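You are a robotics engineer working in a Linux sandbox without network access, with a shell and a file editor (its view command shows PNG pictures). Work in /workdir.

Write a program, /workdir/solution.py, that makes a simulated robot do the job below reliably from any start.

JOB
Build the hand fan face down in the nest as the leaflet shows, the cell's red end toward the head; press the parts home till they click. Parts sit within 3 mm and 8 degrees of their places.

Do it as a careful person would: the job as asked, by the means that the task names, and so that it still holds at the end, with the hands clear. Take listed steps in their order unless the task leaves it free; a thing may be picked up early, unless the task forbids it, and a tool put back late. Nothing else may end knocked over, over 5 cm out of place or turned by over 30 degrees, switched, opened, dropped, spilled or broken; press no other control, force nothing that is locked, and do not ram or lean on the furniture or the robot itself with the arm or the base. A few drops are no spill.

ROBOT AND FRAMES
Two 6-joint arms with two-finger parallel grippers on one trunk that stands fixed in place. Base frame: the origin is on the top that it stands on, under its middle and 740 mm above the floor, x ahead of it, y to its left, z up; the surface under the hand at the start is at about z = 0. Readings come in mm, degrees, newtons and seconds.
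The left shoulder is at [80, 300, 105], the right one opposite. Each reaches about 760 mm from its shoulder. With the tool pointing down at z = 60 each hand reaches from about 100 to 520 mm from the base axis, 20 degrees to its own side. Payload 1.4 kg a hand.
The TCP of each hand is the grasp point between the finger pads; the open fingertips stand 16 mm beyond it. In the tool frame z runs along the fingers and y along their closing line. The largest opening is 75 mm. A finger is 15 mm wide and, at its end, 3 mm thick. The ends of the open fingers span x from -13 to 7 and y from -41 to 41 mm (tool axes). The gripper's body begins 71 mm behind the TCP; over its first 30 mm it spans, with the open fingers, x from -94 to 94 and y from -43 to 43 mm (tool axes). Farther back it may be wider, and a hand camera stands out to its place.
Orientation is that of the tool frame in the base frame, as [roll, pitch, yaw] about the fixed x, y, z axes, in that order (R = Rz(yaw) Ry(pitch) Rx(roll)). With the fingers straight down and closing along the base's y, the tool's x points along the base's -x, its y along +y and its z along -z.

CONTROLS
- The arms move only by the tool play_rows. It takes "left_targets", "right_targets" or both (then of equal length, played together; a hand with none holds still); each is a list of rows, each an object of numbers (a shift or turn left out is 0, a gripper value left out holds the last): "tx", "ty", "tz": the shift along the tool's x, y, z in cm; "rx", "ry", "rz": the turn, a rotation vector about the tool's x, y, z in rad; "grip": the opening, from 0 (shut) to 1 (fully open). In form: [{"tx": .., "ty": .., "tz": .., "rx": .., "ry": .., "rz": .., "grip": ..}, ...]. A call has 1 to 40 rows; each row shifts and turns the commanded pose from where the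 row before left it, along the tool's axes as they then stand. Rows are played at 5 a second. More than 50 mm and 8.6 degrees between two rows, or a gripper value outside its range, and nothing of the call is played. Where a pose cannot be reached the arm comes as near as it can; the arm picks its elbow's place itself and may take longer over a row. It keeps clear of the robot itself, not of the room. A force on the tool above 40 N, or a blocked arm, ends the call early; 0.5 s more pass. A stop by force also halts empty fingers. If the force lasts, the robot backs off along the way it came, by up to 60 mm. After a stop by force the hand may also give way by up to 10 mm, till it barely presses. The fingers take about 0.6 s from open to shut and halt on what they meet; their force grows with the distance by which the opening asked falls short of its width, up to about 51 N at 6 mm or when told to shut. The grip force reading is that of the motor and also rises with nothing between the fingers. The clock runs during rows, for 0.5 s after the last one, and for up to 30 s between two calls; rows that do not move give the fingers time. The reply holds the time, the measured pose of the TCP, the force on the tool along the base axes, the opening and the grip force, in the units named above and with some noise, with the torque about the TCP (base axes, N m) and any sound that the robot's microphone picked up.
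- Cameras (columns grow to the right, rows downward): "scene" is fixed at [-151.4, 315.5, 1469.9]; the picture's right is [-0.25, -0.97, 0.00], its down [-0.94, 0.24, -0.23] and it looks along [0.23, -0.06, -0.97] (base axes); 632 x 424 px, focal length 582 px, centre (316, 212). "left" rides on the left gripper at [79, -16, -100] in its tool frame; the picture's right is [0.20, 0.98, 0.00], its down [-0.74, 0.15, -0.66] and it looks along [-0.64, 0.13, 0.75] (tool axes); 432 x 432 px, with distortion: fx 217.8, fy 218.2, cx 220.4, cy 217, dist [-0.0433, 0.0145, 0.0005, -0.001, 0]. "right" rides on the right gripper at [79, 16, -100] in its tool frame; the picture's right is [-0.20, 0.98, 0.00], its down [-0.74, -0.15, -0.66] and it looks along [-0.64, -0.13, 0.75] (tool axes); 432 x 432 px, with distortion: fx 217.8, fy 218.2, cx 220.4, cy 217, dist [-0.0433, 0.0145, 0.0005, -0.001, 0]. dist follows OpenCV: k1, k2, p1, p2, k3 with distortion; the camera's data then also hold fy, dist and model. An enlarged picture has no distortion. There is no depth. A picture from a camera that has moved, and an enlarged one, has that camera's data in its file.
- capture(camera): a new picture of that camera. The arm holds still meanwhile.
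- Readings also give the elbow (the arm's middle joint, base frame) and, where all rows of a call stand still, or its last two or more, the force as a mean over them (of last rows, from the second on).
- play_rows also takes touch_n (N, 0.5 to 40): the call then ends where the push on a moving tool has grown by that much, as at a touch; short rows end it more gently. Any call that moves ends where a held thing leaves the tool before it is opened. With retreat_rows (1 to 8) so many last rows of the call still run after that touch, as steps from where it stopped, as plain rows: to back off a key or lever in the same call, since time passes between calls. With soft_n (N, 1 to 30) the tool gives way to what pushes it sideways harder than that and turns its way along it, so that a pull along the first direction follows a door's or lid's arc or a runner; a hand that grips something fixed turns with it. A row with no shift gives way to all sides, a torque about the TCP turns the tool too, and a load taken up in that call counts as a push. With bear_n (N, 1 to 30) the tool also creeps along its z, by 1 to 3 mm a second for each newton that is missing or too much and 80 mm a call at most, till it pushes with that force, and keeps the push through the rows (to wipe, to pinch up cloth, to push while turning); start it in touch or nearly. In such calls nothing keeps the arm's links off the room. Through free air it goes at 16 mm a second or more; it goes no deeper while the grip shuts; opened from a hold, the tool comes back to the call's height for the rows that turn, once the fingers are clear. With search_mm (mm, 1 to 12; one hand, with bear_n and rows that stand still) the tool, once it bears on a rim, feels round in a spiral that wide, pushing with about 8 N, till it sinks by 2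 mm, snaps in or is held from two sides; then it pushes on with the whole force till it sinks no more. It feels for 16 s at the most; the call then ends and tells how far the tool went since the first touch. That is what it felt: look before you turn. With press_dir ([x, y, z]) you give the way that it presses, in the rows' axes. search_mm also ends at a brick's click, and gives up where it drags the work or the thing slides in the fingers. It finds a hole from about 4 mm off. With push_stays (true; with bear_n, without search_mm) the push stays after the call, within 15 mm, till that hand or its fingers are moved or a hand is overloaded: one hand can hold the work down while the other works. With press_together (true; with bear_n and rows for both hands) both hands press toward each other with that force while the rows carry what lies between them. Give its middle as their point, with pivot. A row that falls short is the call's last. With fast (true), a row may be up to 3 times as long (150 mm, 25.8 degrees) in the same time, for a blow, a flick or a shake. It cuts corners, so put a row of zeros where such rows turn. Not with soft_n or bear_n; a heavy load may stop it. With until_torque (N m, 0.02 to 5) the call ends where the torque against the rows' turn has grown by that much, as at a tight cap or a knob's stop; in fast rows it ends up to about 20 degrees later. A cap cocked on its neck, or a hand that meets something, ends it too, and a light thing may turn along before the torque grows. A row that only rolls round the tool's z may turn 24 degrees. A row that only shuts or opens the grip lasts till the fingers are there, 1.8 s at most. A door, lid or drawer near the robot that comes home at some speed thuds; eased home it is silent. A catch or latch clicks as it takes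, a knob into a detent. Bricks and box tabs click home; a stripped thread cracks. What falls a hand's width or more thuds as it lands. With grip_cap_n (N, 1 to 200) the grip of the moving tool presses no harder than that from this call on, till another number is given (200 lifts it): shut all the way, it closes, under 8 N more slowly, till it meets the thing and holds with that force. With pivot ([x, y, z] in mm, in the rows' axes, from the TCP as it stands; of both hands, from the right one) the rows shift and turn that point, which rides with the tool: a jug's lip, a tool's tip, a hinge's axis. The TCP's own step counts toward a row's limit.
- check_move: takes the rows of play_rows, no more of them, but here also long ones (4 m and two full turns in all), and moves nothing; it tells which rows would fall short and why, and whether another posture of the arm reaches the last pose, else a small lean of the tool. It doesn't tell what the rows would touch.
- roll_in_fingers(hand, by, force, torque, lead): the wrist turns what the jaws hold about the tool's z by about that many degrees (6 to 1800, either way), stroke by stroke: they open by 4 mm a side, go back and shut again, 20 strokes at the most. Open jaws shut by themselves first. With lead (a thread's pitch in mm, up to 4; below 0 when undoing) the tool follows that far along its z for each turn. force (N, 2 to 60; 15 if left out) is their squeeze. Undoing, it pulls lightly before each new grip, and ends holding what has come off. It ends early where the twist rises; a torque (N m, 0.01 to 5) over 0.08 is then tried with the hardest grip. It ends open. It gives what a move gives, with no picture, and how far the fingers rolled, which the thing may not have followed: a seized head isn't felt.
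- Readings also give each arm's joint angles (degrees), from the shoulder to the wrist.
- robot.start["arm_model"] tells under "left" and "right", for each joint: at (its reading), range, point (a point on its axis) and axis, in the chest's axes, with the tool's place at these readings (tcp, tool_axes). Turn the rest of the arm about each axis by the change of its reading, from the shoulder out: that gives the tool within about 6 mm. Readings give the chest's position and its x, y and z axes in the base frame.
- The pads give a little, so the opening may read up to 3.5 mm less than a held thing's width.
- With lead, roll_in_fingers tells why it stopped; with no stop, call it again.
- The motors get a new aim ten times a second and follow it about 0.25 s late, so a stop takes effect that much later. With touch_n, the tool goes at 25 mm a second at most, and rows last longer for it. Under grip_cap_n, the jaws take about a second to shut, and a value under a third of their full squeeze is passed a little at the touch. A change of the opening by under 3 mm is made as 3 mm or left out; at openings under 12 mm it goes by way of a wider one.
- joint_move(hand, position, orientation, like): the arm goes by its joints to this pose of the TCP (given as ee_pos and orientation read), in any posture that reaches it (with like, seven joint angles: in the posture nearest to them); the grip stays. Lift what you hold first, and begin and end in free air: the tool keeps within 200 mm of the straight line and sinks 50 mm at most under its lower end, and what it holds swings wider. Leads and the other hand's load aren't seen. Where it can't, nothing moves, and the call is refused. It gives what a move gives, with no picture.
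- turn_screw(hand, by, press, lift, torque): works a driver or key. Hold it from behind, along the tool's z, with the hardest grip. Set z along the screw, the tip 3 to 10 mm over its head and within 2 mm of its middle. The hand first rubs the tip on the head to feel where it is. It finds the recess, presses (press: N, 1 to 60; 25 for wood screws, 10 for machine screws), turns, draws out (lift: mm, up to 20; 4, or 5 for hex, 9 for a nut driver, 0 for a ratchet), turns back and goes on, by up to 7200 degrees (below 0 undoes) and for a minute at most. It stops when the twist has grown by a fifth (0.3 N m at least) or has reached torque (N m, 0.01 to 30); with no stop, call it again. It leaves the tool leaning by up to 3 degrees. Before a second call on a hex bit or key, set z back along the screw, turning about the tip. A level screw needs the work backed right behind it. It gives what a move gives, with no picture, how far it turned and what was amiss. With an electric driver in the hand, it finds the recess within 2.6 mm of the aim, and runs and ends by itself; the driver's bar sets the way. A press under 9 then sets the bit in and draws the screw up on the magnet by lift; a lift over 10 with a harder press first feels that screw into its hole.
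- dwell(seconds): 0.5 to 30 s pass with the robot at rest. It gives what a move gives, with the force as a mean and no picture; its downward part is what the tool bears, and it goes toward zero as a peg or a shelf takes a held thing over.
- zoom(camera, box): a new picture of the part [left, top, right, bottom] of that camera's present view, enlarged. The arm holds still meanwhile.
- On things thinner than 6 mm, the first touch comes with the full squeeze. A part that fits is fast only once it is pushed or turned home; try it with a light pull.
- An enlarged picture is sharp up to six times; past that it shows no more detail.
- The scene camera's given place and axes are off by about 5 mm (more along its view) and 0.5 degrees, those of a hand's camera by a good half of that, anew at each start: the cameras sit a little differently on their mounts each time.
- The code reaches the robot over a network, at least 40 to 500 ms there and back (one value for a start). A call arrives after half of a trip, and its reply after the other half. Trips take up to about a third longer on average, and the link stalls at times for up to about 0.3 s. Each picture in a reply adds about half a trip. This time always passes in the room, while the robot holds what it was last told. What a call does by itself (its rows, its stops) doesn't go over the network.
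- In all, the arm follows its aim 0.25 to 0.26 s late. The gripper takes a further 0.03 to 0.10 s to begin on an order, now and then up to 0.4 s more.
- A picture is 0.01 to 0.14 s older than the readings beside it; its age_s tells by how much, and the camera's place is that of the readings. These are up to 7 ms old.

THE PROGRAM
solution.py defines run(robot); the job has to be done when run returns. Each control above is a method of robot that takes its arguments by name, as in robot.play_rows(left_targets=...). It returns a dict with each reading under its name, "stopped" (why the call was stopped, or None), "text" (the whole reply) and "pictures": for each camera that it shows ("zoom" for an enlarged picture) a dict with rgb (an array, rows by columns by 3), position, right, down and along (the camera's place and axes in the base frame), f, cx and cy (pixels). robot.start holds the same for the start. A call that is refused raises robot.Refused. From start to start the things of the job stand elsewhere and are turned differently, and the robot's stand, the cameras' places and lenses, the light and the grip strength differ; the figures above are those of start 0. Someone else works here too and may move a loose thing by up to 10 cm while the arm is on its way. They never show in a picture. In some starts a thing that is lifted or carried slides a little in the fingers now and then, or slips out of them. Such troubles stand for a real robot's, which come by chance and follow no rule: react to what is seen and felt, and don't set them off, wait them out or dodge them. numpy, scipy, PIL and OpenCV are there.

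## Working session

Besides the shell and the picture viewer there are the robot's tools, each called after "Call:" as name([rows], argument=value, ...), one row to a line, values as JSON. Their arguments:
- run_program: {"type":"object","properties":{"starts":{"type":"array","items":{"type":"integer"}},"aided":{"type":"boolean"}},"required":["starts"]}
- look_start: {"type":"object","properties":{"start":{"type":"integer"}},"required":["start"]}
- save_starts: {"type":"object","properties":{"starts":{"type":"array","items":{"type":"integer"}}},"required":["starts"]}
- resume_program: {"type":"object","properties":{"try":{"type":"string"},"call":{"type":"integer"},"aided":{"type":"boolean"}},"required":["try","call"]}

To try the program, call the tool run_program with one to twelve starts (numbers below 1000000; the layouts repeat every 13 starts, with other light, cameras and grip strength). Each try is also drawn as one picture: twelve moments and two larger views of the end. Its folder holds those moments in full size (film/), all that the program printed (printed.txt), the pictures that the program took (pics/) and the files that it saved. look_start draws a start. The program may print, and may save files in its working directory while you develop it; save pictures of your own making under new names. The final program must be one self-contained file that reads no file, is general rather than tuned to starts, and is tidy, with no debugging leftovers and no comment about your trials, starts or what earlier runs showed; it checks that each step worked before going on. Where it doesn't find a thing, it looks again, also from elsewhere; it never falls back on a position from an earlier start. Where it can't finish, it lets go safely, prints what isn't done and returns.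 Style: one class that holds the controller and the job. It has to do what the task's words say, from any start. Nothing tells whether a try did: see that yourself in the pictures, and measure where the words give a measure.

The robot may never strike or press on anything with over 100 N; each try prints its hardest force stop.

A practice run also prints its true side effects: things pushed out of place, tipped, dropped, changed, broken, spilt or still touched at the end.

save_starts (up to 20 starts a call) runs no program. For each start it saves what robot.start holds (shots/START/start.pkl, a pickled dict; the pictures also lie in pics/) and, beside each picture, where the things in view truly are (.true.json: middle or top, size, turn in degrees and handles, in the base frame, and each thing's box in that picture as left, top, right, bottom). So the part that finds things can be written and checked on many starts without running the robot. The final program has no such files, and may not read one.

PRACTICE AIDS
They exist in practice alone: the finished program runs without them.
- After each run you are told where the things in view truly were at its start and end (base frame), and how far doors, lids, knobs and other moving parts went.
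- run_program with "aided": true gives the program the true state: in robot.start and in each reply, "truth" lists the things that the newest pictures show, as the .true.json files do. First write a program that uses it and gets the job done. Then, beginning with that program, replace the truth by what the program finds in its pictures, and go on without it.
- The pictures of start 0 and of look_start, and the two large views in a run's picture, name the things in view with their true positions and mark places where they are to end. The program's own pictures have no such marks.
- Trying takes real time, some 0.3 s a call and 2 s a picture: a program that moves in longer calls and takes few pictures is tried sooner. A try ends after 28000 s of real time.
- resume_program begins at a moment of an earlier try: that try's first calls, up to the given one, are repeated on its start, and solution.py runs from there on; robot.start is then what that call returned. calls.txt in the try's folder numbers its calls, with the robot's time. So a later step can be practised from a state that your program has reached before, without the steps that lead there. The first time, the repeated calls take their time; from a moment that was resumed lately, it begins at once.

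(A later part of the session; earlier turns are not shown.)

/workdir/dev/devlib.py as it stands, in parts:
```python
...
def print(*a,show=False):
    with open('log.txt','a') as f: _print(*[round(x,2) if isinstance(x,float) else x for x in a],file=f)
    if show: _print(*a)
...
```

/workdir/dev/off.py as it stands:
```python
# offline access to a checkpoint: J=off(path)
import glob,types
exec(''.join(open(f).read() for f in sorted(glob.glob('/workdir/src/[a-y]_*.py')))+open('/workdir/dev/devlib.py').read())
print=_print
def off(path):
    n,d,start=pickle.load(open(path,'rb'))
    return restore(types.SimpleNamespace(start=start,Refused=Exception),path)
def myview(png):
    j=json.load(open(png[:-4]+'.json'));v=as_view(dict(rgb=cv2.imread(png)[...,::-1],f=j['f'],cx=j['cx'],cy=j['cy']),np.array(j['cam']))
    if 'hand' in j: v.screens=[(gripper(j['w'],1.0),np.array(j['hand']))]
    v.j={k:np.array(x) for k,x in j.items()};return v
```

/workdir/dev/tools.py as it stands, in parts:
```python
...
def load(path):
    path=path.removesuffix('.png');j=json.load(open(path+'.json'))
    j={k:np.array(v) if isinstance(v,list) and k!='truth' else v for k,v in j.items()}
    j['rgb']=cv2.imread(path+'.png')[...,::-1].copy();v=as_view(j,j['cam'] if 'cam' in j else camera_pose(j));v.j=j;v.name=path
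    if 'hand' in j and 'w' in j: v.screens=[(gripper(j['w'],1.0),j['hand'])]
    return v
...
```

```bash
cd /workdir; for s in 75 76 83; do echo == $s; awk '/^plan wire loop/{f=1} /built wire loop/{f=0} f' runs/076_start$s/log.txt | grep -v -E "settle|nest \[|work \[" | cut -c1-200 | head -120; done
```

```text
== 75
plan wire loop left direct 0.65 15
  sight [ 0.64  0.67  0.04 -0.09 -0.03  0.09] 0.7 r 155.27 free z 0.79
  grip 27.4 28.6 off [-0.43 -0.    0.08] [-0.43 -0.12  0.11]
  in hand [-0.44 -0.13 -0.01 -0.12  0.73 -0.62] 0.68 46.93 0.68 46.93 
== checkpoint 683 over wire loop t 1211 cpu 81
  in hand [ 0.07  0.01  0.04 -0.01 -0.06  0.03] 0.39 16.39 0.26 1.78 
  in hand [ 0.   -0.    0.   -0.04 -0.02  0.1 ] 0.52 30.03 0.37 13.38 
  start [ 0.23 -0.54  4.93] dipped [-0.38 -0.78  2.93]
  slid [ 0.23 -1.17  2.47]
  lowered [ 0.23 -1.17  2.47] [0.1 0.7 3.6]
  visual gap [-2.27 -0.89  2.11] encoder [-1.82 -0.24  2.14] yaw -0.6 0.34
  strain [-0.02  0.79  0.14 -0.05  0.01 -0.13]
  relaxed [ 0.44 -1.06  2.58] [0.4 0.  1.3]
  widths 27.4 27.4 
  placed [ 0.79  0.08  1.19  4.91 -0.19  0.91] 0.48 63.96 0.47 49.76 
  steady [-0.49  1.12 -0.74] [ 0.6 -0.3  7.6] [ 45.44  53.07  55.45  41.9  -49.07  14.33]
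  push 24 [ 1.25  0.08 -2.45] [ 1.3  0.  24.5]
  placed [ 1.    0.13  1.19  5.04 -0.14  0.63] 0.5 70.0 0.49 66.14 
  steady [ 0.39  0.56 -0.51] [-1.  -0.9  7.9] [ 45.3   53.27  55.08  42.27 -49.05  14.59]
  push 29 [ 0.08  1.05 -4.44] [ 0.6 -0.3 28.2]
  placed [ 1.36  0.31  1.19  5.06 -0.16  0.42] 0.51 72.24 0.48 53.86 
  grip 27.4 28.6 off [-0.02 -0.02  0.28] [ 0.37 -0.01  1.52]
  in hand [ 0.4   0.13 -0.06  0.09 -0.59  0.17] 0.45 22.13 0.29 4.94 
== checkpoint 774 over wire loop t 1406 cpu 100
  in hand [ 0.02  0.    0.01  0.01 -0.03 -0.05] 0.48 26.12 0.48 25.49 
  in hand [ 0.08 -0.01  0.06  0.05 -0.03 -0.21] 0.51 29.07 0.38 14.58 
  start [ 1.05 -0.9   5.38] dipped [ 0.44 -1.66  3.89]
  slid [ 0.28 -2.13  3.46]
  lowered [ 0.28 -2.13  3.46] [0.2 0.8 4.8]
  visual gap [-3.35 -0.54  2.77] encoder [-3.17 -0.17  2.63] yaw 0.8 0.41
  strain [ 0.12  0.66  0.61 -1.1  -0.09  0.07]
  relaxed [ 0.27 -2.5   3.83] [0.2 0.  2.2]
  widths 27.4 27.4 
  in hand [ 0.01 -0.01  0.01  0.04 -0.   -0.15] 0.46 23.76 0.35 12.13 
  in hand [-0.02  0.02 -0.02  0.02 -0.01  0.01] 0.46 23.92 0.41 18.04 
  start [ 0.51 -0.58  5.47] dipped [ 0.01 -1.14  4.2 ]
  slid [ 0.1  -2.2   3.38]
  slid [-0.25 -3.32  2.67]
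  lowered [-0.25 -3.32  2.67] [ 0.1 -0.4  5.8]
  visual gap [-4.57  0.2   1.51] encoder [-4.09  0.38  1.63] yaw 0.7 0.43
  strain [ 0.12  1.06  0.36 -1.69 -0.39  0.02]
  relaxed [-0.27 -4.3   3.53] [0.5 0.9 0.9]
  widths 27.4 27.4 
  placed [  0.18  -6.59   2.1  -10.5    3.12   1.47] 0.29 12.6 0.42 44.79 ASKEW
  grip 27.4 28.6 off [ 0.02 -0.04  0.  ] [-1.24 -1.41 -0.65]
  in hand [ 0.26 -1.44  3.3  -0.17 11.52 -0.13] 0.21 -3.08 0.41 17.86 SLID
== checkpoint 831 over wire loop t 1513 cpu 105
  in hand [0. 0. 0. 0. 0. 0.] 0.06 -19.97 0.32 7.48 
  in hand [0. 0. 0. 0. 0. 0.] 0.02 -24.15 0.34 9.57 
  start [ 0.34 -0.66  5.03] dipped [-0.47 -1.61  2.04]
  lowered [-0.47 -1.61  2.04] [-0.2  0.5 -0.9]
  visual gap [-1.69 -0.18  2.24] encoder [-1.76  0.46  1.91] yaw -0.1 0.19
  strain [ 0.02 -0.02  0.1  -0.13  0.07  0.04]
  relaxed [-0.58 -1.83  1.81] [ 1.5  0.6 -0.9]
  widths 27.4 27.1 
  placed [ 0.81  0.3   1.21  4.41 -0.   -0.16] 0.06 -52.42 0.27 4.86 
TROUBLE the wire loop is not in its seat
== checkpoint 851 trouble t 1552 cpu 108
doubt [193.54 173.69   8.  ] 50
  heap 728 0.38 [[0.38, 0.8, -0.47, 189.69], [-0.89, 0.45, 0.04, 182.99], [0.25, 0.4, 0.88, 32.67]]
doubt [273.54 173.69   8.  ] 50
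doubt [113.54 173.69   8.  ] 50
  blob [ 93.02 211.72   8.  ] 12.0
  pedestal [('wire loop', 0.13)]
  pedestal [('wire loop', 0.16)]
  heap 728 0.49 [[0.52, 0.84, -0.12, 192.87], [-0.85, 0.53, 0.05, 181.52], [0.1, 0.08, 0.99, 32.85]]
  landed [193.36 181.46  31.85]
TROUBLE no grasp reaches the wire loop
== checkpoint 873 trouble t 1590 cpu 115
TROUBLE no grasp reaches the wire loop
== checkpoint 873 trouble t 1590 cpu 115
TROUBLE no grasp reaches the wire loop
== checkpoint 873 trouble t 1590 cpu 116
TROUBLE no grasp reaches the wire loop
== checkpoint 873 trouble t 1591 cpu 116
TROUBLE no grasp reaches the wire loop
== checkpoint 873 trouble t 1591 cpu 116
Stopped: no grasp reaches the wire loop.
Not built in: wire loop, back shell, grille, trim ring.
== 76
plan wire loop left direct 0.19 15
  sight [-0.29  0.52  0.08 -0.27 -0.02 -0.42] 0.69 r 129.9 free z 0.84
  #661  left hand out of reach, approached as far as the arm can: row 2 (row 2: the arm would meet the robot's body; short by 4.0 mm and 0.0 degrees)
  grip 27.3 28.6 off [ 0.38  0.48 -0.31] [-0.04  0.69  0.3 ]
  in hand [-0.39 -0.04 -0.02  0.14  0.25 -0.95] 0.67 45.81 0.67 45.81 
== checkpoint 670 over wire loop t 1053 cpu 83
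  in hand [ 0.03 -0.01  0.02 -0.05 -0.02  0.14] 0.47 23.79 0.48 24.91 
  in hand [ 0.02  0.    0.01 -0.04 -0.01  0.13] 0.56 33.49 0.4 17.59 
  start [ 0.72 -0.82  5.28] dipped [ 0.31 -1.18  2.99]
  slid [ 0.44 -1.28  3.01]
  lowered [ 0.44 -1.28  3.01] [1.  0.6 4.6]
  visual gap [-2.18 -0.22  2.3 ] encoder [-2.05 -0.46  2.54] yaw -1.0 0.42
  strain [ 0.05  0.57  0.47 -0.45 -0.08 -0.05]
  relaxed [ 0.66 -1.38  3.4 ] [0.6 1.2 2.5]
  widths 27.3 27.3 
  placed [ 0.07  0.05  1.19  5.26 -0.04 -1.27] 0.52 77.5 0.49 66.74 
  steady [-0.17  0.21  0.17] [-1.6 -0.9  7.5] [ 43.47  47.21  75.13  20.59 -51.2   42.73]
  push 24 [ 0.71  0.87 -2.81] [-0.8 -1.2 24.6]
  placed [ 0.04  0.15  1.2   5.34 -0.05 -1.35] 0.51 72.92 0.48 64.9 
  steady [-0.18  0.14 -0.22] [-0.7 -1.8  7.6] [ 45.26  55.16  52.01  45.23 -48.36  12.75]
  push 29 [-1.11  1.25 -5.15] [ 0.1 -0.7 28.8]
  placed [ 0.03  0.94  1.21  5.25 -0.12 -0.92] 0.52 77.02 0.48 56.89 
  grip 27.3 28.6 off [-0.34  0.49 -0.32] [-0.06  0.59  0.48]
  in hand [ 0.4   0.04 -0.01 -0.21 -0.59  1.63] 0.51 28.5 0.47 24.24 
== checkpoint 768 over wire loop t 1247 cpu 104
  in hand [ 0.02  0.01  0.01 -0.01 -0.01  0.05] 0.5 27.4 0.36 13.19 
  in hand [ 0.02 -0.02  0.02 -0.01  0.   -0.01] 0.54 31.5 0.41 17.71 
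  start [ 0.55 -0.66  5.11] dipped [ 0.04 -1.1   3.23]
  slid [ 0.5  -1.59  2.93]
  lowered [ 0.5  -1.59  2.93] [-0.2 -0.2  6.1]
  visual gap [-2.57  0.19  2.8 ] encoder [-2.57 -0.28  2.5 ] yaw 0.2 0.41
  strain [ 0.08  0.88  0.31 -0.47 -0.07 -0.03]
  relaxed [ 0.23 -1.94  3.73] [ 0.5 -0.4  2.4]
  widths 27.3 27.3 
  placed [ 0.15  0.04  1.19  5.15 -0.17  0.42] 0.47 62.38 0.41 45.17 
  steady [0.6  0.15 0.08] [-1.5 -1.   6.9] [ 45.29  55.13  51.78  45.42 -48.    12.38]
  push 24 [ 1.52 -0.76 -2.17] [ 0.5 -0.8 22.9]
  placed [ 0.19  0.88  1.21  5.37 -0.22  0.39] 0.48 65.3 0.43 43.49 
  steady [-0.15  0.18  0.08] [1.  1.2 7.2] [ 45.    55.09  51.97  45.32 -48.22  12.92]
  push 29 [-0.72  0.47 -3.64] [ 1.2  0.3 25.7]
  placed [ 0.18  0.87  1.21  5.35 -0.17  0.14] 0.49 69.13 0.42 49.83 
  grip 27.3 28.6 off [ 0.14 -0.12 -0.01] [-0.54  0.97 -0.09]
  in hand [ 0.47  0.02  0.   -0.29 -0.52  1.8 ] 0.53 30.3 0.49 26.79 
== checkpoint 854 over wire loop t 1412 cpu 119
  in hand [ 0.02  0.    0.01 -0.02 -0.01  0.07] 0.52 29.56 0.37 15.14 
  in hand [ 0.01 -0.01  0.01 -0.03  0.    0.08] 0.51 28.83 0.39 17.04 
  start [ 0.7  -0.4   5.18] dipped [ 0.37 -0.72  2.62]
  lowered [ 0.37 -0.72  2.62] [-0.3  1.1  3.4]
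  visual gap [-1.21 -0.04  2.55] encoder [-1.36 -0.35  2.44] yaw -0.4 0.41
  strain [-0.12  0.07  0.21 -0.09 -0.09  0.  ]
  relaxed [ 0.2  -0.2   2.92] [-0.3 -0.1  0.8]
  widths 27.3 27.3 
  placed [ 0.2   0.04  1.19  5.16 -0.18  0.63] 0.47 63.65 0.42 47.06 
  steady [-0.06  1.35 -0.13] [1.5 0.6 9.1] [ 45.06  55.49  51.34  45.55 -48.27  13.18]
  push 24 [ 1.52  0.38 -1.86] [-0.9 -0.6 22.7]
  placed [ 0.18  0.9   1.21  5.27 -0.18  0.29] 0.47 63.65 0.46 47.7 
  steady [ 0.69  0.15 -0.22] [ 0.2 -1.1  7.5] [ 45.27  55.31  51.53  45.67 -47.87  13.09]
  push 29 [-0.87  1.73 -4.85] [-0.1 -0.2 27.5]
  placed [ 0.25  0.92  1.21  5.52 -0.18  0.3 ] 0.5 70.09 0.43 42.11 
  grip 27.3 28.6 off [0.48 0.13 0.06] [-0.31  0.14  0.03]
  in hand [ 0.45  0.12 -0.03  0.09 -0.33  0.23] 0.47 24.42 0.4 17.74 
== checkpoint 940 over wire loop t 1604 cpu 138
  in hand [ 0.02  0.    0.01  0.03 -0.01 -0.08] 0.5 27.37 0.35 11.89 
  in hand [ 0.04 -0.01  0.03 -0.01  0.   -0.  ] 0.52 29.27 0.53 30.26 
  start [0.18 0.3  5.13] dipped [-0.36 -0.41  2.56]
  lowered [-0.36 -0.41  2.56] [-1.4  0.3  0.7]
  visual gap [-0.89  0.27  2.47] encoder [-1.1   0.38  2.35] yaw 0.1 0.43
  strain [-0.08  0.12  0.14 -0.1  -0.06 -0.04]
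  relaxed [-0.26 -0.41  2.86] [ 0.7  0.  -1.3]
  widths 27.3 27.3 
  placed [-0.33  0.94  1.22  5.18 -0.08 -1.48] 0.51 73.8 0.43 47.02 
  steady [ 0.82 -1.06 -0.  ] [-1.2 -2.   7.4] [ 45.09  55.05  52.16  45.26 -48.39  12.66]
  push 24 [-0.03  0.08 -2.61] [ 0.2 -1.  25.8]
  placed [-0.24  0.9   1.22  5.44 -0.08 -1.26] 0.53 78.65 0.44 53.45 
  steady [-0.1  -1.02 -0.01] [-2.3 -1.2  7.2] [ 45.27  55.3   51.33  46.34 -47.92  12.24]
  push 29 [-0.33  0.77 -4.62] [ 1.2 -1.9 27.7]
  placed [-0.29  0.91  1.22  5.2  -0.07 -1.56] 0.53 80.19 0.48 53.39 
  grip 27.3 28.6 off [ 0.5   1.04 -0.03] [-0.59  1.84 -0.14]
  in hand [-0.81 -0.06 -0.03 -0.11 -0.41  0.87] 0.48 25.35 0.49 27.03 
== checkpoint 1030 over wire loop t 1813 cpu 162
  in hand [-0.03  0.   -0.02 -0.02 -0.    0.07] 0.49 26.04 0.55 33.45 
  in hand [-0.   -0.    0.   -0.03 -0.01  0.09] 0.48 25.36 0.38 14.56 
  start [ 0.34 -0.44  4.85] dipped [ 0.22 -0.47  1.96]
  lowered [ 0.22 -0.47  1.96] [-1.1  1.   1.3]
  visual gap [-0.77  0.22  2.32] encoder [-0.99 -0.2   1.77] yaw -1.7 0.44
  strain [-0.02  0.13  0.08  0.16 -0.01 -0.04]
  relaxed [ 0.23 -0.31  2.07] [-1.9  0.8  0.1]
  widths 27.3 27.3 
  placed [-0.54  0.22  1.2   5.28 -0.02 -3.22] 0.53 80.69 0.43 54.09 
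  steady [ 0.13  0.33 -0.12] [2.2 1.4 8.3] [ 45.22  54.97  52.48  44.64 -48.47  13.  ]
  push 24 [ 1.24  0.38 -2.26] [ 0.2 -0.6 24.1]
  placed [-0.4   0.77  1.21  4.89  0.02 -2.51] 0.53 79.07 0.48 59.07 
  steady [ 0.31 -1.1   0.17] [-2.2 -1.5  6.9] [ 45.25  55.35  51.15  46.59 -47.78  12.48]
  push 29 [ 0.06  1.05 -4.67] [ 0.5 -1.4 27.9]
  placed [-0.3   0.93  1.21  5.23 -0.05 -1.84] 0.52 76.33 0.43 51.26 
  grip 27.3 28.6 off [-0.16  0.26  0.23] [-0.75  0.97  0.22]
  in hand [ 0.61 -0.1   0.09 -0.36  0.11  1.42] 0.54 31.21 0.4 16.45 
== checkpoint 1122 over wire loop t 2030 cpu 184
  in hand [ 0.01  0.02 -0.01 -0.03 -0.02  0.18] 0.45 22.31 0.33 9.18 
  in hand [-0.07 -0.   -0.04 -0.04  0.    0.13] 0.58 35.67 0.59 36.52 
  start [ 1.22 -0.42  4.93] dipped [ 0.91 -1.34  3.24]
  slid [ 0.44 -1.17  3.16]
  lowered [ 0.44 -1.17  3.16] [0.  0.4 4.5]
  visual gap [-2.33 -0.4   2.27] encoder [-1.96 -0.32  2.75] yaw -1.5 0.41
  strain [-0.08  0.81  0.34 -0.48 -0.29  0.03]
  relaxed [ 0.67 -1.11  3.86] [0.2 1.2 1.1]
  widths 27.3 27.3 
  placed [-0.39  0.97  1.22  5.33 -0.08 -2.19] 0.52 76.36 0.45 45.96 
  steady [ 1.48 -1.28  0.38] [-1.3 -2.3  8.7] [ 45.26  55.04  51.47  46.28 -47.22  12.33]
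  push 24 [ 0.43  1.2  -2.1 ] [ 0.5 -1.1 25.6]
  placed [-0.26  0.85  1.21  5.18 -0.06 -1.65] 0.5 72.48 0.44 45.31 
  steady [ 1.49 -0.24 -0.01] [ 0.4 -0.1  8.1] [ 45.24  54.91  52.14  45.11 -47.69  12.66]
  push 29 [ 0.27  0.55 -4.6 ] [ 0.6 -0.5 27.8]
  placed [-0.18  0.92  1.22  5.33 -0.06 -1.57] 0.51 75.77 0.48 66.63 
  grip 27.3 28.6 off [ 0.46  0.13 -0.18] [0.44 0.33 0.73]
  in hand [ 0.62 -0.03  0.05 -0.29 -0.32  1.34] 0.54 32.04 0.47 24.67 
== checkpoint 1215 over wire loop t 2258 cpu 210
  in hand [-0.07 -0.   -0.04 -0.05  0.    0.16] 0.53 30.4 0.48 25.11 
  in hand [ 0.03 -0.    0.02 -0.01 -0.02  0.02] 0.49 26.74 0.5 28.94 
  start [ 0.75 -0.1   5.5 ] dipped [ 1.2  -1.21  3.93]
== 83
plan wire loop left direct 0.93 0
  sight [ 1.    0.44 -0.03  0.13  0.1  -0.03] 0.73 r 213.12 free z 0.44
  grip 27.2 28.6 off [ 0.59 -0.25  0.2 ] [ 0.59 -0.25  0.2 ]
  in hand [ 0.23 -0.2   0.1  -0.35  0.27  0.1 ] 0.71 48.06 0.71 48.06 
== checkpoint 678 over wire loop t 1057 cpu 82
  in hand [ 0.02 -0.01  0.02 -0.01 -0.02 -0.02] 0.49 25.95 0.41 18.56 
  in hand [-0.03 -0.02 -0.01 -0.04 -0.02  0.06] 0.56 33.51 0.51 28.06 
  start [ 0.49 -0.94  4.87] dipped [-0.28 -1.4   1.86]
  lowered [-0.28 -1.4   1.86] [-1.   0.2  1. ]
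  visual gap [-0.63  0.65  1.72] encoder [-1.19  0.29  1.77] yaw -0.1 0.4
  strain [-0.06  0.04  0.03  0.05  0.05  0.03]
  relaxed [-0.08 -1.08  1.87] [-0.4  0.3 -0.2]
  widths 27.2 27.2 
  placed [-0.7   0.08  1.2   5.04 -0.12 -1.52] 0.48 65.04 0.47 50.07 
  steady [ 0.62  0.58 -0.06] [0.7 0.6 9. ] [ 43.58  46.94  75.78  19.15 -51.41  43.17]
  push 24 [ 0.56  1.73 -2.84] [ 0.  -0.7 22.7]
  placed [-0.81 -0.06  1.2   5.14 -0.07 -2.07] 0.49 69.07 0.42 49.71 
  steady [-0.5   1.22 -0.12] [0.9 1.2 9.4] [ 45.24  54.72  52.54  44.55 -48.49  12.71]
  push 29 [-1.49  2.14 -5.  ] [ 0.8 -0.3 25.4]
  placed [-0.76  0.06  1.2   4.92 -0.03 -1.91] 0.49 68.92 0.48 52.62 
  grip 27.2 28.6 off [-0.19 -0.12  0.11] [ 0.09 -0.42  0.75]
  in hand [-0.21 -0.42  0.16 -0.57 -0.76 -0.17] 0.56 33.47 0.55 30.93 
== checkpoint 756 over wire loop t 1231 cpu 103
  in hand [ 0.12 -0.02  0.09  0.01 -0.04 -0.11] 0.49 26.62 0.41 19.25 
TROUBLE the wire loop slipped out of the fingers
== checkpoint 761 trouble t 1238 cpu 104
doubt [192.18 175.     8.  ] 50
  heap 728 0.33 [[0.99, -0.02, -0.13, 235.04], [-0.01, 0.98, -0.2, 177.5], [0.13, 0.2, 0.97, 30.59]]
doubt [272.18 175.     8.  ] 50
  pedestal [('wire loop', 0.05)]
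doubt [192.18 255.     8.  ] 50
doubt [112.18 175.     8.  ] 50
  heap 728 0.37 [[0.99, -0.17, -0.0, 180.78], [0.15, 0.87, -0.48, 177.63], [0.08, 0.47, 0.88, 28.06]]
doubt [192.18  95.     8.  ] 50
doubt [266.26 358.18  13.93] 20
  pedestal [('wire loop', 0.04)]
  pedestal [('wire loop', 0.01)]
  pedestal [('wire loop', 0.06)]
doubt [279.01 406.53  14.  ] 20
  pedestal [('wire loop', 0.06)]
doubt [291.76 454.88  14.07] 20
  pedestal [('wire loop', 0.16)]
doubt [266.26 358.18  13.93] 20
  pedestal [('wire loop', 0.11)]
  pedestal [('wire loop', 0.11)]
  pedestal [('wire loop', 0.1)]
doubt [279.01 406.53  14.  ] 20
  pedestal [('wire loop', 0.14)]
  pedestal [('wire loop', 0.11)]
  pedestal [('wire loop', 0.1)]
doubt [291.76 454.88  14.07] 20
  pedestal [('wire loop', 0.14)]
  heap 728 0.32 [[0.98, -0.18, -0.01, 180.09], [0.15, 0.86, -0.48, 177.01], [0.1, 0.47, 0.88, 28.18]]
  pedestal [('wire loop', 0.11)]
  heap 728 0.37 [[1.0, -0.08, -0.05, 182.77], [0.05, 0.92, -0.38, 177.61], [0.07, 0.38, 0.92, 29.02]]
  pedestal [('wire loop', 0.09)]
  pedestal [('wire loop', 0.13)]
  pedestal [('wire loop', 0.1)]
  heap 728 0.25 [[0.12, 0.91, -0.39, 184.67], [-0.99, 0.14, 0.02, 180.89], [0.08, 0.39, 0.92, 30.51]]
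  pedestal [('wire loop', 0.1)]
  pedestal [('wire loop', 0.09)]
  pedestal [('wire loop', 0.07)]
  pedestal [('wire loop', 0.17)]
  pedestal [('wire loop', 0.15)]
  pedestal [('wire loop', 0.19)]
  pedestal [('wire loop', 0.12)]
  pedestal [('wire loop', 0.1)]
  pedestal [('wire loop', 0.06)]
doubt [266.26 358.18  13.93] 20
  pedestal [('wire loop', 0.1)]
  pedestal [('wire loop', 0.05)]
  pedestal [('wire loop', 0.07)]
doubt [266.26 358.18  13.93] 20
  pedestal [('wire loop', 0.11)]
  pedestal [('wire loop', 0.02)]
  pedestal [('wire loop', 0.11)]
doubt [279.01 406.53  14.  ] 20
  pedestal [('wire loop', 0.07)]
  pedestal [('wire loop', 0.05)]
doubt [279.01 406.53  14.  ] 20
  pedestal [('wire loop', 0.1)]
  pedestal [('wire loop', 0.09)]
  pedestal [('wire loop', 0.13)]
doubt [291.76 454.88  14.07] 20
  pedestal [('wire loop', 0.04)]
  pedestal [('wire loop', 0.12)]
doubt [291.76 454.88  14.07] 20
  pedestal [('wire loop', 0.1)]
  blob [  93.62 -152.84    8.  ] 17.8
Stopped: DEV LIMIT
```

```bash
cd /workdir; grep -n -A32 "^def wire_loop" src/c_models.py; grep -n -A45 "^def frame" src/c_models.py
```

```text
85:def wire_loop():
86-    """The line of light along the shiny wire. The pins count threefold, as it is they that have to fit."""
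87-    bow = [(12.8 * np.cos(a), 11.9 * np.sin(a) - 1.4, 2) for a in np.linspace(np.pi, 2 * np.pi, 13)]
88-    pins = mirrored(wire([(8.7, 15.1, 2), (11.4, 15.1, 2)]))
89-    shape = solid([wire([(-12.8, 16, 2), *bow, (12.8, 16, 2)]), *pins * 3])
90-    shape.gleam = 1.1
91-    return shape
92-
93-
94-def shell():
95-    drum = lathe([(28.05, 0), (29.5, 0), (29.5, 31), (28.1, 31), (27.4, 30.15), (27.4, 24.3), (24.35, 24.3),
96-                  (24.35, 22.4), (28.05, 22.4)])
97-    steps = [box(-x, x, -124.5, -27.8, *z) for x, z in ((16.9, (0, 8)), (15.37, (8, 9.7)), (13.45, (9.7, 11.65)))]
98-    return solid([drum, *steps, box(-10.45, 10.45, -130.5, -124.5, 0, 11.65),
99-                  *mirrored(box(29.5, 30.65, -1.8, 1.8, -14.2, 13.15))])
100-
101-
102-def grille():
103-    return solid([tube(24.87, 27, 1.4, 4.2), turned([(7, 3.7), (7, 12), (6.05, 13)])])
104-
105-
106-def trim_ring():
107-    return solid([lathe([(24.33, 0.2), (26, 0.2), (26, 3.6), (29.5, 3.6), (29.5, 9.75), (28.4, 11), (26.3, 11),
108-                         (24.33, 8.3)])])
109-
110-
111-TIP = 16.0
112-DOWN = pose(R=np.diag([-1.0, 1.0, -1.0]))
113-# Cross-sections of a finger: distance from its tip, back edge (tool x), inner and outer face (from the opening).
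114-FINGER = np.array([(0, -6.3, 0, 2.5), (1, -7.2, 0, 3.05), (27, -28, 0.3, 7.6), (50, -49, 3, 17), (76, -94, 3, 27)])
115-
116-
117-def fingers(width, margin=0.0, sections=FINGER):
57:def frame():
58-    pairs = [box(15.27, 17.05, -130.45, -21.5, 4.8, 13), box(9.82, 14.87, -113.25, -59.15, 2, 9.84),
59-             *[box(9.82, 14.87, y - 0.92, y + 0.92, 9.84, 11.87) for y in (-76.85, -93.8)],
60-             *[box(13.93, 15.27, y - 3.9, y + 3.9, 9.84, 15.3) for y in (-58.15, -102.4)]]
61-    return solid([lathe([(23, 9), (27, 9), (27, 14.2), (26.35, 17), (23, 17)], -76.1, 256.1, 44),
62-                  tube(23, 27, 9, 12, first=256.1, last=283.9, sides=4), *[m for pair in pairs for m in mirrored(pair)],
63-                  box(-13.5, 13.5, -52.6, -27.15, 2, 8.6), box(-9, 9, -28.8, -27.6, 8.6, 11.55),
64-                  *[box(-3, 3, y - 0.3, y + 0.3, 4.8, 15.1) for y in (-53.35, -120.15)],
65-                  box(-15.27, 15.27, -121.6, -120.4, 2, 13), box(-10.2, 10.2, -124.57, -121.9, 9.1, 12.8),
66-                  box(-10.2, 10.2, -130.45, -127.5, 9.1, 12.8)],
67-                 [box(-15.27, 15.27, -130.35, -25, 1, 2), box(-10.1, 10.1, -130.35, -121.9, 2, 9.1)])
68-
69-
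70-def board():
71-    return solid([box(-13, 13, -11, 11, 0, 1.05), box(-5.8, 5.8, -5.8, 5.8, 1.05, 9.2),
72-                  box(-12.15, -7.65, -3.95, 3.95, 1.05, 4.45), box(7.65, 12.5, -4.25, 4.25, 1.05, 3.9),
73-                  box(-5, 3, 7.2, 10.15, 1.05, 2.5)])
74-
75-
76-def cell():
77-    halves = [(8.4, -32.45), (9.2, -31.65), (9.2, 21.3)], [(9.2, 21.3), (9.2, 31.65), (8.4, 32.45)]
78-    return solid([moved(turned(profile), pose([0, 0, 9.2]) @ spin("x", -90)) for profile in halves])
79-
80-
81-def clamp():
82-    return solid([box(-12.5, 12.5, -7.1, 7.1, 10.4, 11.4), *mirrored(box(9.9, 12.5, -7.1, 7.1, 0, 10.4))])
83-
84-
85-def wire_loop():
86-    """The line of light along the shiny wire. The pins count threefold, as it is they that have to fit."""
87-    bow = [(12.8 * np.cos(a), 11.9 * np.sin(a) - 1.4, 2) for a in np.linspace(np.pi, 2 * np.pi, 13)]
88-    pins = mirrored(wire([(8.7, 15.1, 2), (11.4, 15.1, 2)]))
89-    shape = solid([wire([(-12.8, 16, 2), *bow, (12.8, 16, 2)]), *pins * 3])
90-    shape.gleam = 1.1
91-    return shape
92-
93-
94-def shell():
95-    drum = lathe([(28.05, 0), (29.5, 0), (29.5, 31), (28.1, 31), (27.4, 30.15), (27.4, 24.3), (24.35, 24.3),
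96-                  (24.35, 22.4), (28.05, 22.4)])
97-    steps = [box(-x, x, -124.5, -27.8, *z) for x, z in ((16.9, (0, 8)), (15.37, (8, 9.7)), (13.45, (9.7, 11.65)))]
98-    return solid([drum, *steps, box(-10.45, 10.45, -130.5, -124.5, 0, 11.65),
99-                  *mirrored(box(29.5, 30.65, -1.8, 1.8, -14.2, 13.15))])
100-
101-
102-def grille():
```

```bash
cd /workdir; cat tmp/t6.py; ls runs/076_start76/my | tail -60; python3 - <<'E'
import json
d=json.load(open('shots/11/pics/000_scene.true.json'))
for t in (d if isinstance(d,list) else d.get('things',d)):
    print(json.dumps(t)[:420])
E
```

```text
exec(open('/workdir/dev/off.py').read())
def crop(png,z=4.4,S=14):
    v=myview(png);seat=v.j['seat']
    xs,ys=np.meshgrid(np.arange(-17,17,1/S),np.arange(21,8,-1/S))
    uv=project(v,apply(seat,np.stack([xs,ys,0*xs+z],-1).reshape(-1,3))).reshape(*xs.shape,2).astype(np.float32)
    im=cv2.remap(np.ascontiguousarray(v.rgb[...,::-1]),uv[...,0],uv[...,1],cv2.INTER_CUBIC)
    for y in (16.63,13.7): cv2.line(im,(200,int((21-y)*S)),(276,int((21-y)*S)),(0,0,255),1)
    cv2.putText(im,png.split('start')[1].replace('/my/',' ')[:14],(150,16),0,.55,(0,255,255),2);return im
rows=[]
for a in sys.argv[1:]:
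    fs=sorted(glob.glob('runs/%s/my/*wire_loop.png'%a));low=[f for f in fs if 'lowered' in f]
    for l in low:
        pl=[f for f in fs if 'placed' in f and f>l][:2]
        nxt=[f for f in low if f>l]
        ims=[crop(l)]+[crop(p) for p in pl if not nxt or p<nxt[0]]
        rows.append(np.hstack(ims+[ims[0]*0]*(3-len(ims))))
cv2.imwrite('tmp/m.png',np.vstack(rows))
1029_held_wire_loop.json
1029_held_wire_loop.png
1032_hover_wire_loop.json
1032_hover_wire_loop.png
1035_hover_wire_loop.json
1035_hover_wire_loop.png
1042_lowered_wire_loop.json
1042_lowered_wire_loop.png
1049_placed_wire_loop.json
1049_placed_wire_loop.png
1075_placed_wire_loop.json
1075_placed_wire_loop.png
1110_placed_wire_loop.json
1110_placed_wire_loop.png
1121_held_wire_loop.json
1121_held_wire_loop.png
1124_hover_wire_loop.json
1124_hover_wire_loop.png
1127_hover_wire_loop.json
1127_hover_wire_loop.png
1140_lowered_wire_loop.json
1140_lowered_wire_loop.png
1147_placed_wire_loop.json
1147_placed_wire_loop.png
1174_placed_wire_loop.json
1174_placed_wire_loop.png
1201_placed_wire_loop.json
1201_placed_wire_loop.png
1214_held_wire_loop.json
1214_held_wire_loop.png
1217_hover_wire_loop.json
1217_hover_wire_loop.png
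1220_hover_wire_loop.json
1220_hover_wire_loop.png
1226_lowered_wire_loop.json
1226_lowered_wire_loop.png
1230_hover_wire_loop.json
1230_hover_wire_loop.png
1233_hover_wire_loop.json
1233_hover_wire_loop.png
1242_lowered_wire_loop.json
1242_lowered_wire_loop.png
1249_placed_wire_loop.json
1249_placed_wire_loop.png
1258_held_wire_loop.json
1258_held_wire_loop.png
1261_hover_wire_loop.json
1261_hover_wire_loop.png
1264_hover_wire_loop.json
1264_hover_wire_loop.png
1274_lowered_wire_loop.json
1274_lowered_wire_loop.png
1278_hover_wire_loop.json
1278_hover_wire_loop.png
1281_hover_wire_loop.json
1281_hover_wire_loop.png
1294_lowered_wire_loop.json
1294_lowered_wire_loop.png
1301_placed_wire_loop.json
1301_placed_wire_loop.png
{"name": "front housing", "centre": [439.0, 216.0, 13.0], "size": [59.0, 59.0, 26.0], "yaw": -7.0, "tilt": 0, "foot_top_z": [0.0, 26.0], "box": [363, 171, 393, 199]}
{"name": "round grille", "centre": [135.0, 9.0, 6.0], "size": [54.0, 54.0, 13.0], "yaw": -172.0, "tilt": 0, "foot_top_z": [0.0, 13.0], "box": [302, 311, 336, 339]}
{"name": "copper heat sink", "centre": [246.0, 263.0, 5.0], "size": [20.0, 20.0, 9.0], "yaw": -56.0, "tilt": 0, "foot_top_z": [0.0, 9.0], "box": [280, 207, 293, 219]}
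{"name": "small motor", "centre": [120.0, 234.0, 8.0], "size": [15.0, 15.0, 21.0], "yaw": -175.0, "tilt": 90, "foot_top_z": [0.0, 15.0], "box": [234, 243, 245, 253]}
{"name": "small rotor", "centre": [280.0, 344.0, 8.0], "size": [39.0, 39.0, 17.0], "yaw": 137.0, "tilt": 0, "foot_top_z": [0.0, 17.0], "box": [268, 177, 287, 192]}
{"name": "bare frame", "centre": [382.0, 417.0, 9.0], "size": [54.0, 157.0, 17.0], "yaw": 7.0, "tilt": 0, "foot_top_z": [0.0, 17.0], "box": [271, 132, 329, 172]}
{"name": "driver board", "centre": [187.0, 377.0, 19.0], "size": [26.0, 22.0, 10.0], "yaw": -88.0, "tilt": 0, "foot_top_z": [14.0, 24.0], "box": [223, 185, 239, 196]}
{"name": "banded cell", "centre": [332.0, 264.0, 9.0], "size": [18.0, 65.0, 18.0], "yaw": 24.0, "tilt": 0, "foot_top_z": [0.0, 18.0], "box": [306, 185, 338, 203]}
{"name": "cell clamp", "centre": [211.0, -151.0, 6.0], "size": [25.0, 14.0, 12.0], "yaw": -110.0, "tilt": 0, "foot_top_z": [0.0, 12.0], "box": [418, 358, 434, 377]}
{"name": "wire loop", "centre": [188.0, 327.0, 16.0], "size": [31.0, 33.0, 4.0], "yaw": -88.0, "tilt": 0, "foot_top_z": [13.0, 18.0], "box": [236, 196, 254, 208]}
{"name": "open back shell", "centre": [389.0, 43.0, 17.0], "size": [62.0, 160.0, 45.0], "yaw": -13.0, "tilt": 6, "foot_top_z": [-14.0, 49.0], "box": [390, 201, 450, 277]}
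{"name": "trim ring", "centre": [139.0, 114.0, 5.0], "size": [59.0, 59.0, 11.0], "yaw": -117.0, "tilt": 0, "foot_top_z": [0.0, 11.0], "box": [267, 268, 302, 297]}
{"name": "carton of trim rings", "centre": [599.0, -345.0, 55.0], "size": [170.0, 220.0, 110.0], "yaw": -88.0, "tilt": 0, "foot_top_z": [0.0, 110.0], "box": [602, 292, 632, 351]}
{"name": "hand fan leaflet", "centre": [604.0, 189.0, 133.0], "size": [420.0, 193.0, 265.0], "yaw": -87.0, "tilt": 0, "foot_top_z": [0.0, 265.0], "box": [346, 11, 583, 238]}
{"name": "carton of rotors", "centre": [593.0, -155.0, 85.0], "size": [170.0, 220.0, 170.0], "yaw": -89.0, "tilt": 0, "foot_top_z": [0.0, 170.0], "box": [503, 140, 632, 265]}
{"name": "parts pallet", "centre": [187.0, 377.0, 8.0], "size": [150.0, 56.0, 16.0], "yaw": -88.0, "tilt": 0, "foot_top_z": [0.0, 16.0], "box": [219, 172, 263, 221]}
```

```bash
cd /workdir; python3 tmp/t6.py 076_start76; python3 -c "
from PIL import Image; print(Image.open('/workdir/tmp/m.png').size)"
```

```text
(1428, 1820)
```

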